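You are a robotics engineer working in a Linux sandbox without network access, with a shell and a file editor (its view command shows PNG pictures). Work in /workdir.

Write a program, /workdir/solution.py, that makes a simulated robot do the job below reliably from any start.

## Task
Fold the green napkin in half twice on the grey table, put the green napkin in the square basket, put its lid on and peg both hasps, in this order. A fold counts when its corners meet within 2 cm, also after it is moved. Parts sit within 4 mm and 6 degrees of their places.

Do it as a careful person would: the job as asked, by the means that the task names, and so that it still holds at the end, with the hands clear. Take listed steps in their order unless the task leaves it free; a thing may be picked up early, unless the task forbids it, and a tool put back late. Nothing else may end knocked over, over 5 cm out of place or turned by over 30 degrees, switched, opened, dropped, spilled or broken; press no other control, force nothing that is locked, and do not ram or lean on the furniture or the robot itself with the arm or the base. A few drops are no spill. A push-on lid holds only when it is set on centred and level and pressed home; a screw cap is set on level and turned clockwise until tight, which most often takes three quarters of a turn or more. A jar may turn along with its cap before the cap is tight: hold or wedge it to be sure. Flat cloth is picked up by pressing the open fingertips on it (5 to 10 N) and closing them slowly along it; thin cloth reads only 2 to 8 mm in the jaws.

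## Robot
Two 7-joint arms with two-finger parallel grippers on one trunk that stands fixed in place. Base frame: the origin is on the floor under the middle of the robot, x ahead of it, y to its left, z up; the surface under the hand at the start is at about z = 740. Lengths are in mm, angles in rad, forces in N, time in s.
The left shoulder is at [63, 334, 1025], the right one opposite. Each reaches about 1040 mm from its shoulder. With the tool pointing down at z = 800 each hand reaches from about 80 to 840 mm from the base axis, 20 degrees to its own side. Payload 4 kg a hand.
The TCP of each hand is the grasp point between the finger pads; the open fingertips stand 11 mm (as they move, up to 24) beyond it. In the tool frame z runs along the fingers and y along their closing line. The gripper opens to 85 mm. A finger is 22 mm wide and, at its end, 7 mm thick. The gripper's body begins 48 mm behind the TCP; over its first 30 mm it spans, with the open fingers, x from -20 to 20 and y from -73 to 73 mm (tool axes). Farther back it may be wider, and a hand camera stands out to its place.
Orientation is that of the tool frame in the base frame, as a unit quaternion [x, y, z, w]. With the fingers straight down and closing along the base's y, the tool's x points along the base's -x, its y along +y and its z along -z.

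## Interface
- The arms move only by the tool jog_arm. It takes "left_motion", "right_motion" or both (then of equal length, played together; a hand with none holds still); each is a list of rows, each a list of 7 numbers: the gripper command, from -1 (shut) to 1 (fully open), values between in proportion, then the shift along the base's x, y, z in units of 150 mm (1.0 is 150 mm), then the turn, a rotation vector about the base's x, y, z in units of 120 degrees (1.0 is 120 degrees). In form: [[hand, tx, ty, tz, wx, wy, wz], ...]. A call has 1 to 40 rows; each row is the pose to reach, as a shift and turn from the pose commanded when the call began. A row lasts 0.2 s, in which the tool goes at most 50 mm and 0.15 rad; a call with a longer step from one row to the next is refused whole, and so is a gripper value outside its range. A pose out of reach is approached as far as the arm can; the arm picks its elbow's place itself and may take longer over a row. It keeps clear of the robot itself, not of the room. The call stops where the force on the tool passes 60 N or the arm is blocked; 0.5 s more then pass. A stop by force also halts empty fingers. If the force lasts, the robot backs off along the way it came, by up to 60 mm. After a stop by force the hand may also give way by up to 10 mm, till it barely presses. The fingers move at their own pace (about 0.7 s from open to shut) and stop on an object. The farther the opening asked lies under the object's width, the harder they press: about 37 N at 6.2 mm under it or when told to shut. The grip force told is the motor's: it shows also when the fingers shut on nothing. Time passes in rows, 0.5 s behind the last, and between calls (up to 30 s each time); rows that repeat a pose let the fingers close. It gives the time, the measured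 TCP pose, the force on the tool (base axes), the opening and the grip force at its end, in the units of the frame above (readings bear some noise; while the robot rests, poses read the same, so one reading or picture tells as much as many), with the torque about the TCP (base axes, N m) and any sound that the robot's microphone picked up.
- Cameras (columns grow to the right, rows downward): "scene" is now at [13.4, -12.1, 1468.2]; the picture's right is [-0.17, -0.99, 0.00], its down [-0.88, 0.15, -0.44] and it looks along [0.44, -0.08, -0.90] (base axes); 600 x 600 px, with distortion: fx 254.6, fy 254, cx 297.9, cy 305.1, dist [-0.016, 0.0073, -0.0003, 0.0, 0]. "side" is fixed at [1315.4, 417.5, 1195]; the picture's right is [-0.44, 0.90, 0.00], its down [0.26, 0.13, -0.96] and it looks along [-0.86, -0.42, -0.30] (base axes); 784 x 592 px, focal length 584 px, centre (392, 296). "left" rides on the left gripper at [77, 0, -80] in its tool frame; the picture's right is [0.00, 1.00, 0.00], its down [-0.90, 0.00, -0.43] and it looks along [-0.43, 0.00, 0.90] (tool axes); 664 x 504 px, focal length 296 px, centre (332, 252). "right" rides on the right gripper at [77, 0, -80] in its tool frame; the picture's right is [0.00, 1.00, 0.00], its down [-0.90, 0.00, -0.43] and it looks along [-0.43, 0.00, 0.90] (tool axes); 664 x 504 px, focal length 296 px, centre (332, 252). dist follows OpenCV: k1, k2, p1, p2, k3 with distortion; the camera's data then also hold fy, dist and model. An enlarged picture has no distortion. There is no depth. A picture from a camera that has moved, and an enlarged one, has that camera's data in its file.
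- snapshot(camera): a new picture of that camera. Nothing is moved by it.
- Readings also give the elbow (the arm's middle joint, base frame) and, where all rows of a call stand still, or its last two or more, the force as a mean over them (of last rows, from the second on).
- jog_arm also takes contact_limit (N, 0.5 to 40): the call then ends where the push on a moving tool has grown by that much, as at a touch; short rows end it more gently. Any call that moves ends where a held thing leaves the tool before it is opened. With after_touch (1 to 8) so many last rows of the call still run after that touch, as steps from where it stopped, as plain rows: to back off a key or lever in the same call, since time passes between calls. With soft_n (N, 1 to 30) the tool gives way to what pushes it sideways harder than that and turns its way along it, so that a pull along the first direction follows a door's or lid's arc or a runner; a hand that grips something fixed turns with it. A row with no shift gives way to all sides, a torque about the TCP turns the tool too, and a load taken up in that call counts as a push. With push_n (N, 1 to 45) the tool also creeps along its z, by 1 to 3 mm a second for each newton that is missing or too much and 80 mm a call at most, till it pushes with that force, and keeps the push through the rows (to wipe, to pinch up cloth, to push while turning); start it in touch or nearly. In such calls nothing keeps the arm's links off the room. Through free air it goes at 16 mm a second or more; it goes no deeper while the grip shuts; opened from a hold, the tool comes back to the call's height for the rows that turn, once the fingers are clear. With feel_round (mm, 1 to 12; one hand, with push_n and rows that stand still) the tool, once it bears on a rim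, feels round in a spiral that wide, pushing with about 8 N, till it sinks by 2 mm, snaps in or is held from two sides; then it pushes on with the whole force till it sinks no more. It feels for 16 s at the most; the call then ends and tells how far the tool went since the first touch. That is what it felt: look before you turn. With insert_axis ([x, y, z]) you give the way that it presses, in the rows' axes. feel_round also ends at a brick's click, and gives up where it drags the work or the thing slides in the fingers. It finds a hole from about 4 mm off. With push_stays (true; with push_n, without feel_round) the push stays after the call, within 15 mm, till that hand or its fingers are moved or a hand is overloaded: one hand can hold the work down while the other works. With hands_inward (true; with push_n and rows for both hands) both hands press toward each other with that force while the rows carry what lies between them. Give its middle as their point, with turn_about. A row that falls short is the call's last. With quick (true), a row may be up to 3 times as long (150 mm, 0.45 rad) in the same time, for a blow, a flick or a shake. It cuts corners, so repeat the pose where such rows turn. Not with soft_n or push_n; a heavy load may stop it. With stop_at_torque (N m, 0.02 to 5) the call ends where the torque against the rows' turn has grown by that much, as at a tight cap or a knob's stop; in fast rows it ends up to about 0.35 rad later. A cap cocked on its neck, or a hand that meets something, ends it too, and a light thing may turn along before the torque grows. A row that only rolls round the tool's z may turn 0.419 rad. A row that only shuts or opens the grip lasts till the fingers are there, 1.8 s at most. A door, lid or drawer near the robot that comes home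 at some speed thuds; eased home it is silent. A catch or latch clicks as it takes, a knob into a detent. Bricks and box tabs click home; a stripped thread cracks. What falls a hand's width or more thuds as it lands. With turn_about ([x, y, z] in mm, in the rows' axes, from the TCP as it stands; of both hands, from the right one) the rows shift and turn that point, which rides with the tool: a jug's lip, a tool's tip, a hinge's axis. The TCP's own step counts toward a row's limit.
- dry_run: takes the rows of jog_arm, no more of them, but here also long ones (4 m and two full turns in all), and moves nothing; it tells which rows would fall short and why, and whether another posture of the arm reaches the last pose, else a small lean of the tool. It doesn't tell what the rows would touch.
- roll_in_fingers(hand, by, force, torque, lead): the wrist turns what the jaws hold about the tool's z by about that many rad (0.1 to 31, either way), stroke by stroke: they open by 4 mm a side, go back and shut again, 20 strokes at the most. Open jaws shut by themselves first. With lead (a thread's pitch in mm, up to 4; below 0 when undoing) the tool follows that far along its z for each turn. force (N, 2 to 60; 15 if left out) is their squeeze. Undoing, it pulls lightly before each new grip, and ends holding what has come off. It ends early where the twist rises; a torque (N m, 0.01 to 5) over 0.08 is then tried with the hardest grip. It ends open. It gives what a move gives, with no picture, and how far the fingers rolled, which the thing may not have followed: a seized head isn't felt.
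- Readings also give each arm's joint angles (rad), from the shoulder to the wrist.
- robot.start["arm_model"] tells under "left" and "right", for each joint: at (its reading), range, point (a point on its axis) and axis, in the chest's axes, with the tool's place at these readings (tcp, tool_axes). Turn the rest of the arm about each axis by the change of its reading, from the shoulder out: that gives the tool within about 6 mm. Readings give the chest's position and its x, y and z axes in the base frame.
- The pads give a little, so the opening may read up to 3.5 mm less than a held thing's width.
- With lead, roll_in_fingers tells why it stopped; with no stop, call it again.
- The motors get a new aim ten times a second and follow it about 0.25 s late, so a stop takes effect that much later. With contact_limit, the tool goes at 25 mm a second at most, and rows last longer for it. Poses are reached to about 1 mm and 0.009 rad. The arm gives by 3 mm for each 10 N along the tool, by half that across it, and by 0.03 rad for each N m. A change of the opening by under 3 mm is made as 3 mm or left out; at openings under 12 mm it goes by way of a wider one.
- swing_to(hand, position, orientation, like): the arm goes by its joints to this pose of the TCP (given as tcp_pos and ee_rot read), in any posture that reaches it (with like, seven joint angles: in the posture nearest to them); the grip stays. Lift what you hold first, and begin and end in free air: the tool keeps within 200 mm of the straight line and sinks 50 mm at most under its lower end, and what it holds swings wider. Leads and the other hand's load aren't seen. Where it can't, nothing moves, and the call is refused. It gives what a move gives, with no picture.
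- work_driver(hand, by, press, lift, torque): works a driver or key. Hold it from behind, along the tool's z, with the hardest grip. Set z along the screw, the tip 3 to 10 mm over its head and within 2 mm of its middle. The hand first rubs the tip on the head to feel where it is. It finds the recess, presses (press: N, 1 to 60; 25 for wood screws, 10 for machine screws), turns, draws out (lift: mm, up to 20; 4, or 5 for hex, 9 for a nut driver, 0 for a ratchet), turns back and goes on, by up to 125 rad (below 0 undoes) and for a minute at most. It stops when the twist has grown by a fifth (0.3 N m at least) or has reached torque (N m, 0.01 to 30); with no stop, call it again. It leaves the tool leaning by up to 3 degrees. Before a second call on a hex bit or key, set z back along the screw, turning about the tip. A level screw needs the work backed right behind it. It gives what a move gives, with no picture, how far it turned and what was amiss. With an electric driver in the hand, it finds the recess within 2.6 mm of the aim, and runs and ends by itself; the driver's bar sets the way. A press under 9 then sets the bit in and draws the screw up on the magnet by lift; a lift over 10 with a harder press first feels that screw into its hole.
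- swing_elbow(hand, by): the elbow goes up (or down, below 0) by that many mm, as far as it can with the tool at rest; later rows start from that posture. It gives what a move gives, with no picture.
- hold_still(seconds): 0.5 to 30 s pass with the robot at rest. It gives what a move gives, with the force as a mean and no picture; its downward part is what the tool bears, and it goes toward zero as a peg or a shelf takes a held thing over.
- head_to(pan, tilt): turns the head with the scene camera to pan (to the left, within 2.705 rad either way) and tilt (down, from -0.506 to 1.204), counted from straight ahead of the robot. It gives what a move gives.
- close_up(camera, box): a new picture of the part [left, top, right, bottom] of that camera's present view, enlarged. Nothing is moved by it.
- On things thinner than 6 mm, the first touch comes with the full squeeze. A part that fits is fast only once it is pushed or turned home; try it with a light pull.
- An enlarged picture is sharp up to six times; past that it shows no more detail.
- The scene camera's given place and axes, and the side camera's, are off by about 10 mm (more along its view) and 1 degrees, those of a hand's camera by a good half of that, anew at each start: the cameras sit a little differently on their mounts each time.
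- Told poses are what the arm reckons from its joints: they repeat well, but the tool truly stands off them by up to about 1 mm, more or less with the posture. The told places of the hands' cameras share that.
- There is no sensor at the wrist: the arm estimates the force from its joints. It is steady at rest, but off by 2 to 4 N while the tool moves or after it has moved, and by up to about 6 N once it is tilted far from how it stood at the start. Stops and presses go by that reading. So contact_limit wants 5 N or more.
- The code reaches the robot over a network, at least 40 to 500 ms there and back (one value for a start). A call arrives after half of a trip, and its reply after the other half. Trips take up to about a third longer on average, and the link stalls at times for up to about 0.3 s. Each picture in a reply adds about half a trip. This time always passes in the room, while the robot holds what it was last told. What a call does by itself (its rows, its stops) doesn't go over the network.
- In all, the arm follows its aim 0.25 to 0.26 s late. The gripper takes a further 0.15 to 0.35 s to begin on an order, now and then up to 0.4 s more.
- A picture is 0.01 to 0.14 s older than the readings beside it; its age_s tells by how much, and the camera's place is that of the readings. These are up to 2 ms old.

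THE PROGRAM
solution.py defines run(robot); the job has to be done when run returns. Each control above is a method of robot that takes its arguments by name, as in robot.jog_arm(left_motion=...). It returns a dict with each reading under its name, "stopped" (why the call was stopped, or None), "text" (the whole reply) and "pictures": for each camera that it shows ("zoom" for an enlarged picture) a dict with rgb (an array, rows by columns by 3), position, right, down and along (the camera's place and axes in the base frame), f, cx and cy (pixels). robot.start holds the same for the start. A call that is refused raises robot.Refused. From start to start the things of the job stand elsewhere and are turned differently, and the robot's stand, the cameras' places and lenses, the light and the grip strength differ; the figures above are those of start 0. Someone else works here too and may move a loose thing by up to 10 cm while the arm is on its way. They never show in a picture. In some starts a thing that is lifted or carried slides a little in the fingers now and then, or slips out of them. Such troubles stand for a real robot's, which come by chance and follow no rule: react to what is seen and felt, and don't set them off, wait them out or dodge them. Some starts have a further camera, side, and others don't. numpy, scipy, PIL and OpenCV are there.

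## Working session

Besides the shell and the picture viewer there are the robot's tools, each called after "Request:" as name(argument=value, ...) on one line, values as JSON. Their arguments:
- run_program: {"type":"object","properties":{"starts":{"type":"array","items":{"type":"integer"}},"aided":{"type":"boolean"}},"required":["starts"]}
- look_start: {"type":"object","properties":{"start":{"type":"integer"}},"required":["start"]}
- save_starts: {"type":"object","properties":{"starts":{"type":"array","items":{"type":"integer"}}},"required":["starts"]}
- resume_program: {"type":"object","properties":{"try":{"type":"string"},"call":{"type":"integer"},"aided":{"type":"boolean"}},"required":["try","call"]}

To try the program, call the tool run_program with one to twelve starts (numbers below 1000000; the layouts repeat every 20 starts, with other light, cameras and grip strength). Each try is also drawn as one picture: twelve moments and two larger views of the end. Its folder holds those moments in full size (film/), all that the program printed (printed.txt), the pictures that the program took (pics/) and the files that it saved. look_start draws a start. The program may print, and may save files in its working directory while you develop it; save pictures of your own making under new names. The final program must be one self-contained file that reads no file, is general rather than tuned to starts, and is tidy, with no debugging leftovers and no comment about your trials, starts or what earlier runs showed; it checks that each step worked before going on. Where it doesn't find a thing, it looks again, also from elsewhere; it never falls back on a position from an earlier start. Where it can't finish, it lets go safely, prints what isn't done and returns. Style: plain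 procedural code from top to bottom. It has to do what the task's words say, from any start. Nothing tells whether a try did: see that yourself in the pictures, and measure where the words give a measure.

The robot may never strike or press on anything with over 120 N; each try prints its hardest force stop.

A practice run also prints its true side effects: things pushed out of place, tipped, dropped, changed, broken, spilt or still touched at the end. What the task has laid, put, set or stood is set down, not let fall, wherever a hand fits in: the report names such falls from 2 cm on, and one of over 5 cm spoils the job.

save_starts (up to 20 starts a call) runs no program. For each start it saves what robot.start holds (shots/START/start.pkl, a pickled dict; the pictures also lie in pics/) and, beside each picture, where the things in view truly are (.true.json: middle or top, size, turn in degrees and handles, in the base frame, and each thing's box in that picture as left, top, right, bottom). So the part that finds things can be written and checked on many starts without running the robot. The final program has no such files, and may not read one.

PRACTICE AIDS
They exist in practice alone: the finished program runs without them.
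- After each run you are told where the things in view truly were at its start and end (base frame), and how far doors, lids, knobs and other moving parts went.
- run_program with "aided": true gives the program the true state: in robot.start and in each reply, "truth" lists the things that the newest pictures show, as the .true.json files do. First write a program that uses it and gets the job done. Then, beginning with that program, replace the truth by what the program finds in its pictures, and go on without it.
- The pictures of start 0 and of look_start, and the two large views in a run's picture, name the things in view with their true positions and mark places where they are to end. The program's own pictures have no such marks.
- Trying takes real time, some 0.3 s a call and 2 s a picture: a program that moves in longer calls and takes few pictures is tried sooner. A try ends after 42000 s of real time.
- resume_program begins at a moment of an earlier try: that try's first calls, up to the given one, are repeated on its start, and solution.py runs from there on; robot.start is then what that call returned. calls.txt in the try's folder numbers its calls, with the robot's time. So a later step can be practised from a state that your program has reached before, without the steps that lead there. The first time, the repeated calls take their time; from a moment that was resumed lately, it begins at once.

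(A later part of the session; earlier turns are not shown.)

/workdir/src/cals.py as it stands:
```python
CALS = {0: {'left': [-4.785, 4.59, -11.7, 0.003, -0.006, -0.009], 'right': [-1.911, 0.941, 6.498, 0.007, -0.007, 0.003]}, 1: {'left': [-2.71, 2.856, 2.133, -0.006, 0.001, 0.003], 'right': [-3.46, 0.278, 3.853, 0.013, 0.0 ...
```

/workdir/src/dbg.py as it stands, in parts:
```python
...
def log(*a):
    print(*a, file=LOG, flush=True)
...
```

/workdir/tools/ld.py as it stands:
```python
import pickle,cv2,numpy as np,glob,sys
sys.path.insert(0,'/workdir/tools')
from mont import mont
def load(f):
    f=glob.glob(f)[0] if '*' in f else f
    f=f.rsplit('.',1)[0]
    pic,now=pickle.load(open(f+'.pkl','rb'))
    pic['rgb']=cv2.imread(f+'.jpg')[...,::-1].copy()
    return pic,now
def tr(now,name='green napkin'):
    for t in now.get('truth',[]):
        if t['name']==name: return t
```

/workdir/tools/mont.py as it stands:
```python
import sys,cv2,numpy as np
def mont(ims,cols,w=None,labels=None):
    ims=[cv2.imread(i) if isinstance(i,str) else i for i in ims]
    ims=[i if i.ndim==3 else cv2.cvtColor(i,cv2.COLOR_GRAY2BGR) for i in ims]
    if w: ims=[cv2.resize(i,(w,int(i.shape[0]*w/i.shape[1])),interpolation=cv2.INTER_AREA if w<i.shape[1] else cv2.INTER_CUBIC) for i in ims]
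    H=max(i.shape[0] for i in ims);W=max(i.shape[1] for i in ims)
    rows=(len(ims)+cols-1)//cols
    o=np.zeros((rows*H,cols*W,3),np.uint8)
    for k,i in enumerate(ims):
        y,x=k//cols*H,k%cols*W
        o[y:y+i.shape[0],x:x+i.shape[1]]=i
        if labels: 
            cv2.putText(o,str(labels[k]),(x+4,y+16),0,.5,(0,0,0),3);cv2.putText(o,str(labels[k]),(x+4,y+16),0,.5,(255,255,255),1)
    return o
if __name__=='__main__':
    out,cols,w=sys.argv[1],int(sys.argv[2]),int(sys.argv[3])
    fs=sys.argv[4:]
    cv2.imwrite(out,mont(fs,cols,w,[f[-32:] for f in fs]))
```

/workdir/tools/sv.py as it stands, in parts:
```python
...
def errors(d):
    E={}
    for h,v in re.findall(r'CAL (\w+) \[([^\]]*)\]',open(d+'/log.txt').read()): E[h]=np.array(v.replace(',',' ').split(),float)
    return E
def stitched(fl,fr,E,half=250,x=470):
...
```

View /workdir/v/a.png

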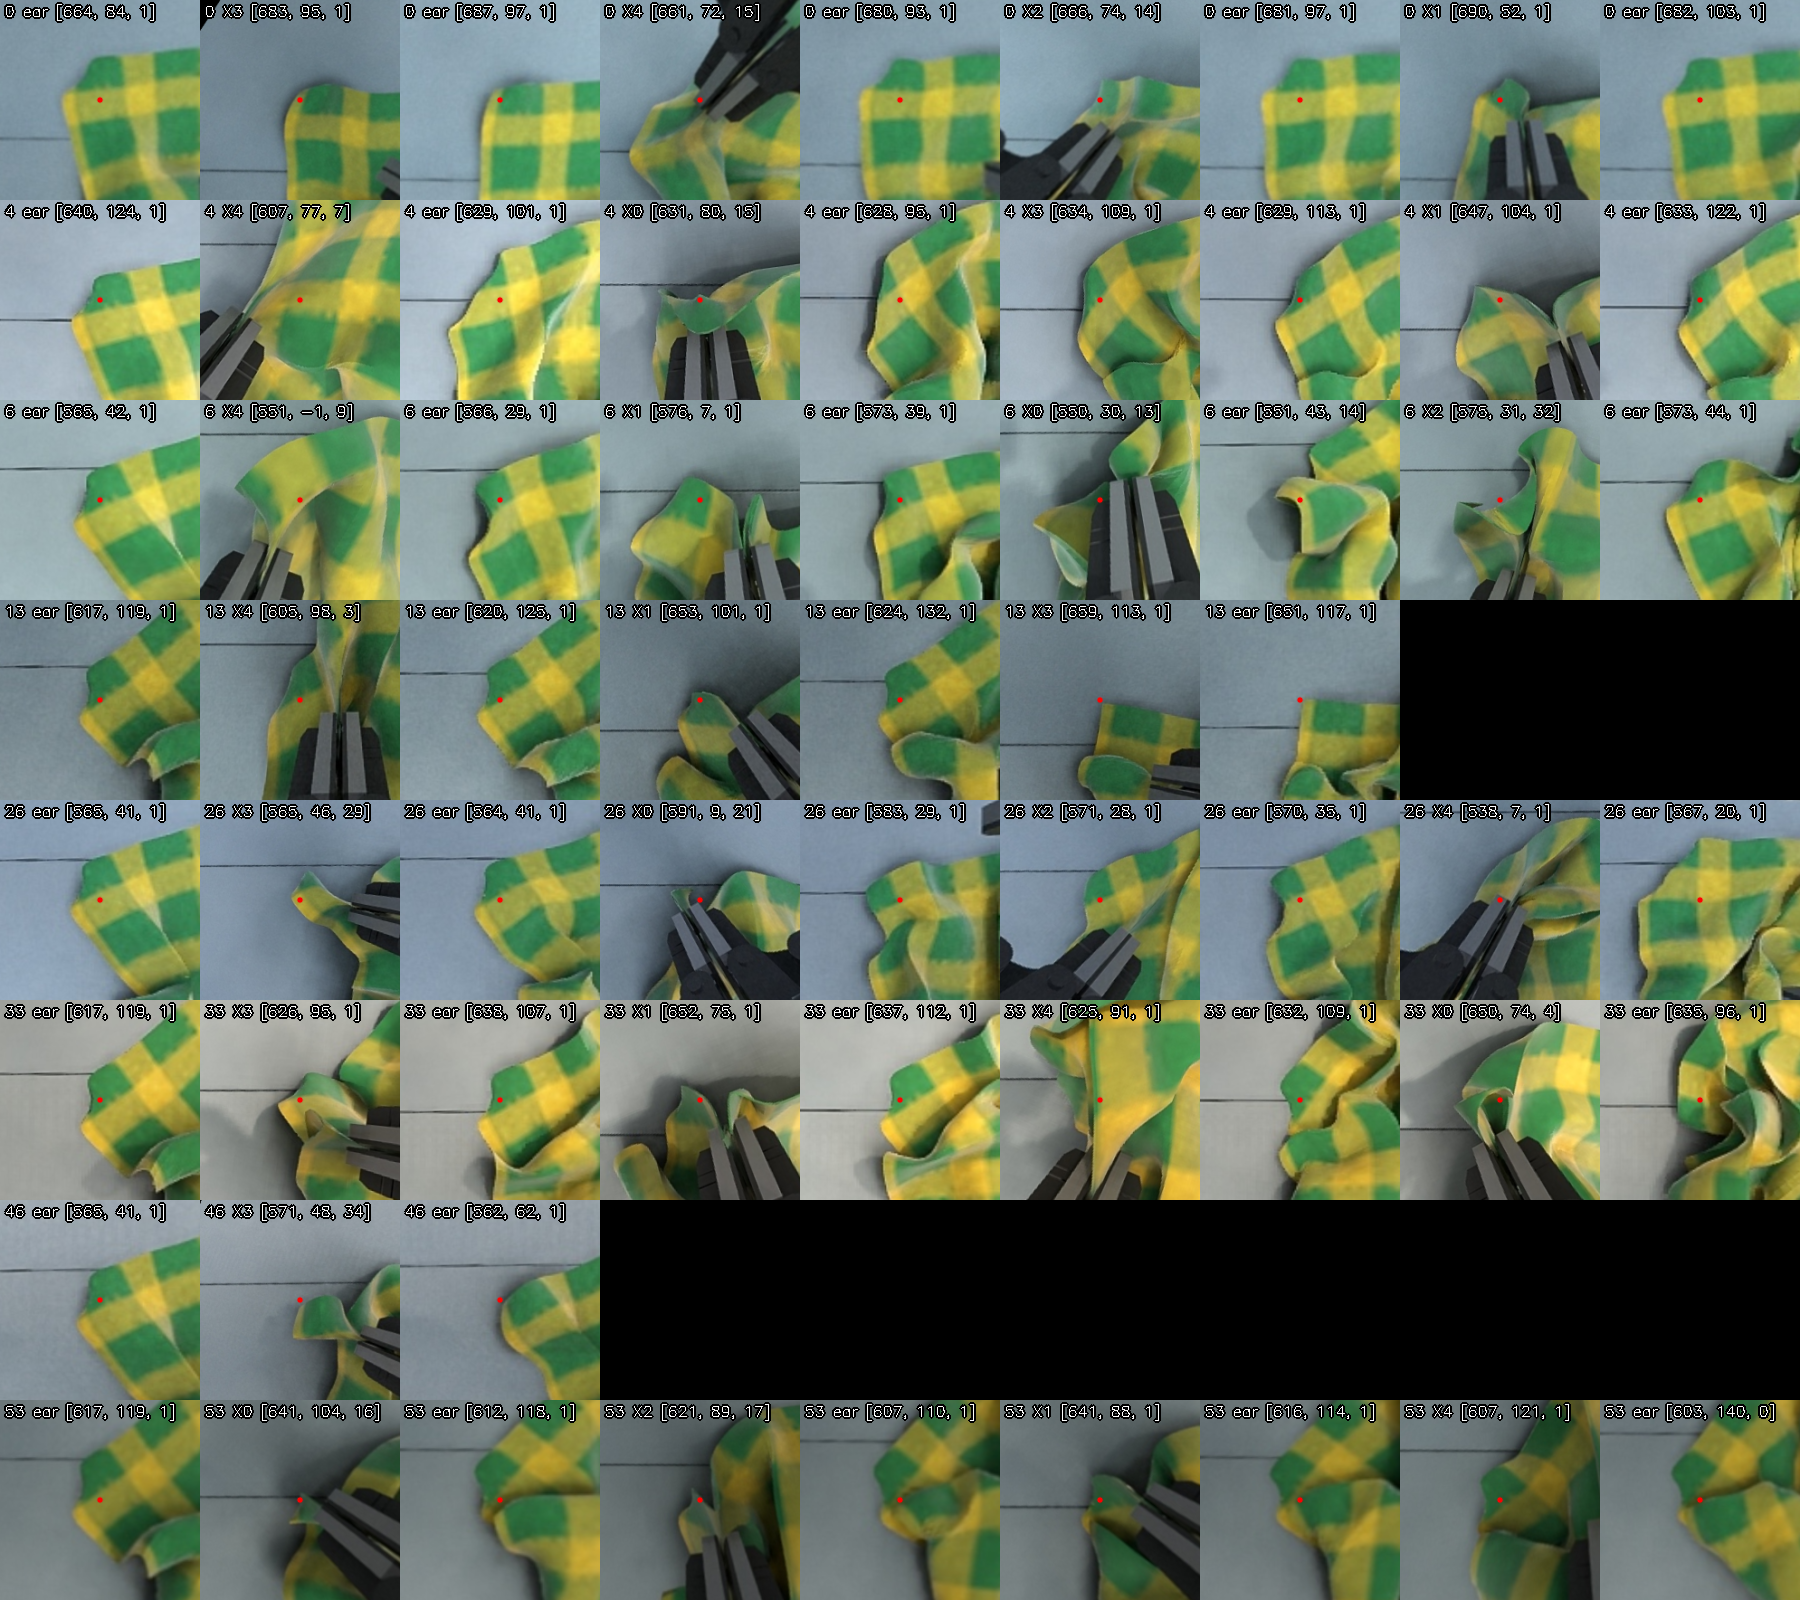

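```bash
cd /workdir && for s in 0 13 46 26 33 4; do grep -A7 "TRY 3" runs/032_start$s/log.txt | grep -E "TRY|PINCH|air" | cut -c1-90; done; python - <<'E'
import sys,glob
sys.path.insert(0,'tools')
from ld import *
ims=[cv2.imread(glob.glob(f'runs/032_start{s}/p*X3.jpg')[0])[90:390,180:480] for s in (0,13,46,26,33,4)]
cv2.imwrite('v/a.png',mont(ims,3,600,[0,13,46,26,33,4]))
E
```

```text
TRY 3 -2.154471539177319
PINCH t=26.6 wall=112 l [649.2, 59.0, 765.1] F[-2, -6, 8] w0.0 g30 q3 0.0 q7 -1.4 | r [479
air [ 37.  35. -42.] 66.0
TRY 3 -1.744959462517569
PINCH t=75.9 wall=518 l [620.1, 101.4, 766.5] F[-2, 2, 9] w1.6 g28 q3 0.1 q7 -1.7 | r [479
air [ 41.   9. -42.] 60.0
TRY 3 -1.9163550925819668
PINCH t=26.6 wall=112 l [556.6, 12.6, 765.4] F[1, 0, 10] w1.6 g30 q3 0.1 q7 -1.7 | r [479.
air [18. 34. -9.] 40.0
TRY 3 -1.7836297573523368
PINCH t=25.6 wall=105 l [559.7, 11.6, 765.2] F[-1, 1, 9] w2.0 g24 q3 0.1 q7 -1.8 | r [479.
air [  7.  33. -15.] 37.0
TRY 0 -1.8328767878398455
TRY 3 -1.6962870600960098
PINCH t=27.4 wall=137 l [614.0, 89.6, 766.8] F[1, 1, 8] w2.0 g25 q3 0.1 q7 -1.8 | r [479.7
air [ 14.   5. -42.] 45.0
TRY 3 -1.8797646777682688
PINCH t=67.7 wall=416 l [620.6, 65.0, 765.7] F[-2, 2, 9] w4.3 g3 q3 0.1 q7 -1.6 | r [480.1
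air [ 17.  42. -41.] 61.0
```

View /workdir/v/a.png

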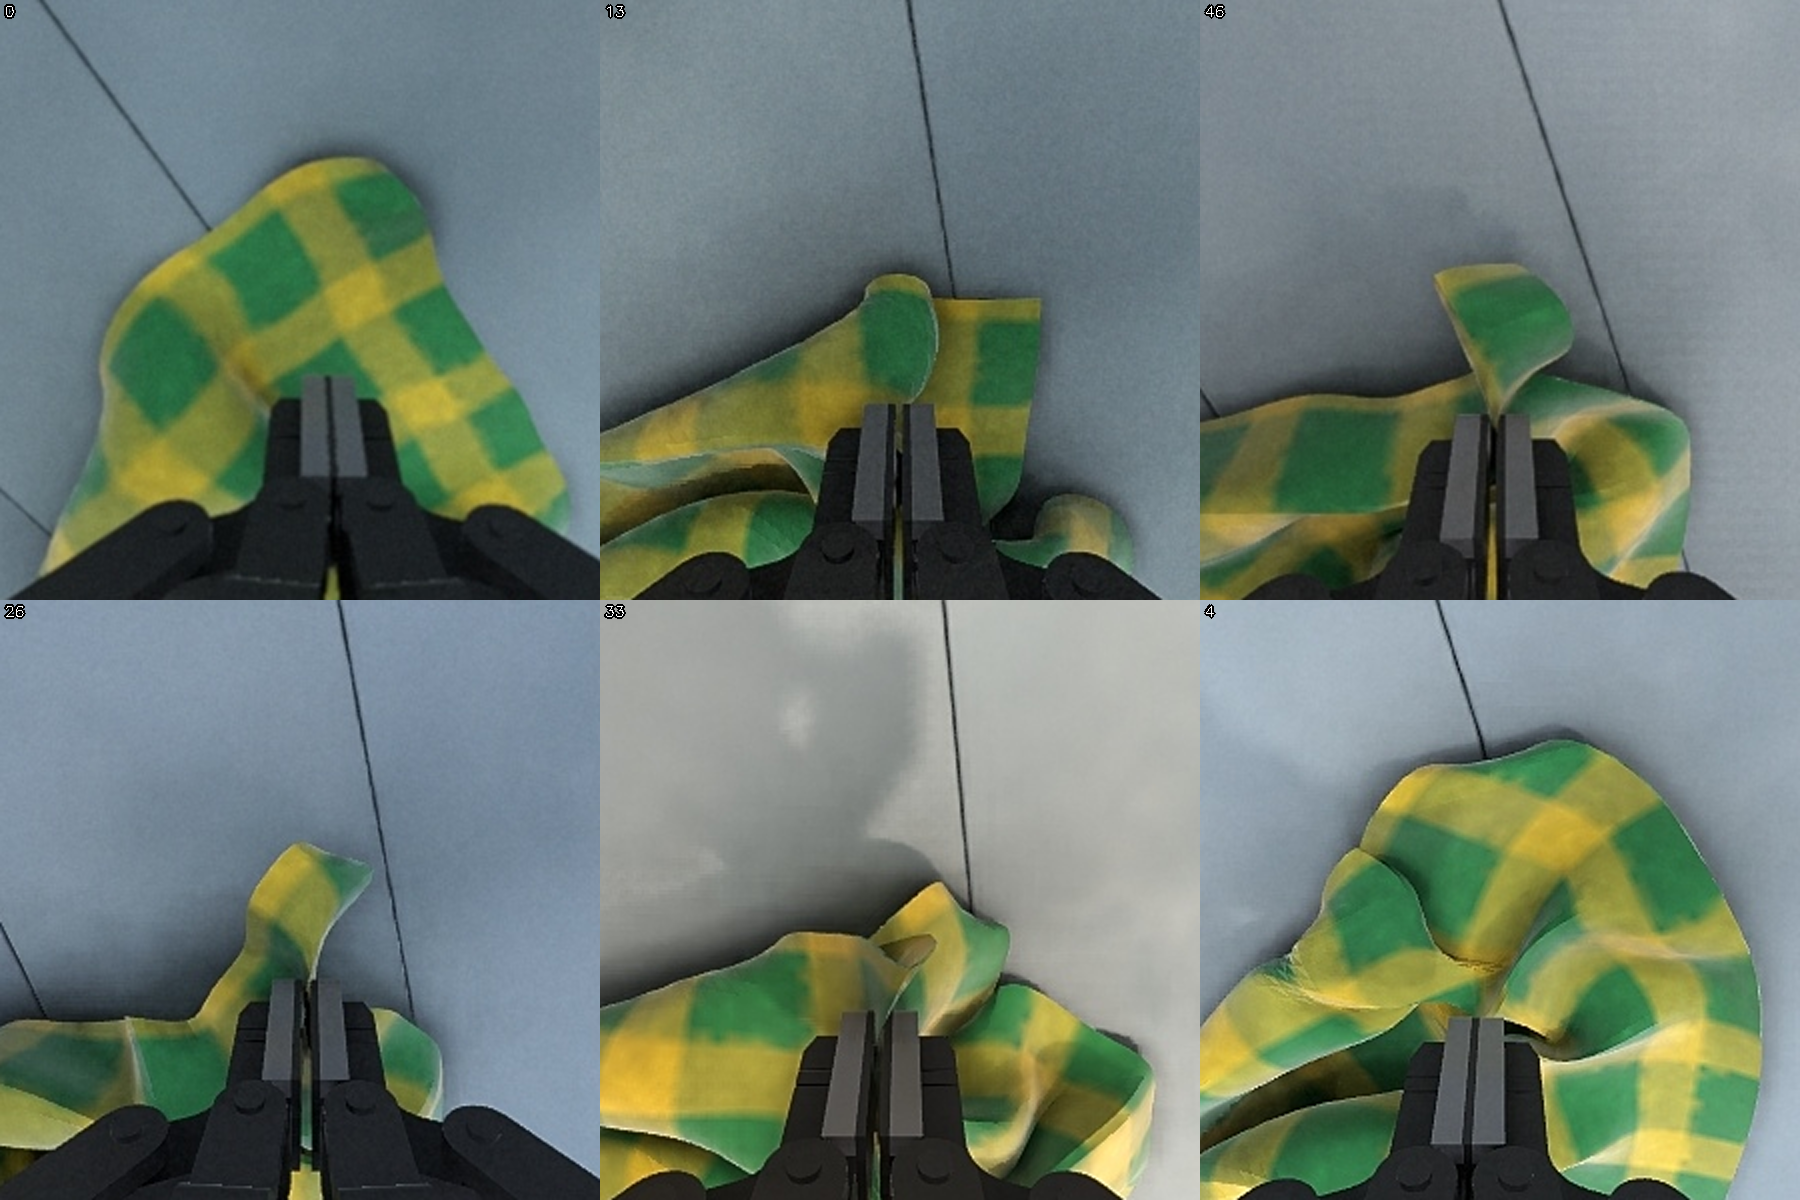

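```bash
cd /workdir && cat > tools/flat.py <<'E'
import sys,glob,re,os
sys.path.insert(0,'/workdir/tools')
from sv import *
exec(open('/workdir/src/cals.py').read())
run=sys.argv[1]; cols=int(sys.argv[2]); ims=[];labs=[]
for s in sys.argv[3:]:
    d=f'/workdir/runs/{run}_start{s}'; E=errors(d) or {h:np.array(v) for h,v in CALS[int(s)%20].items()}
    L=open(d+'/log.txt').read()
    fs=sorted(glob.glob(d+'/p*_left_top.jpg'),key=lambda f:int(re.search(r'/p(\d+)_',f)[1]))[:cols]
    for f in fs:
        n=int(re.search(r'/p(\d+)_',f)[1]); half=245
        v=stitched(f,d+'/p%02d_right_top.jpg'%(n+1),E,half,490)
        nl=load(f)[1]; cy=(nl['left_tcp_pos'][1]+nl['right_tcp_pos'][1])/2
        seg=L.split('p%02d_right_top'%(n+1))[1].split('_left_top')[0]
        for m in re.findall(r'\nPINCH[^\n]*',seg)[:2]:
            for p in re.findall(r'[lr] \[([^\]]*)\]',m):
                p=[float(a) for a in p.split(',')]
                if p[2]<800: cv2.circle(v,(int(half-(p[1]-cy)),int(half-(p[0]-490))),12,(255,0,0),2)
        ims.append(v); labs.append('%s p%d'%(s,n))
    while len(ims)%cols: ims.append(ims[0]*0); labs.append('')
cv2.imwrite('/workdir/v/a.png',mont(ims,cols,1920//cols,labs))
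E
python tools/flat.py 030 7 6 3 4 12 8
```

```text
(no output)
```

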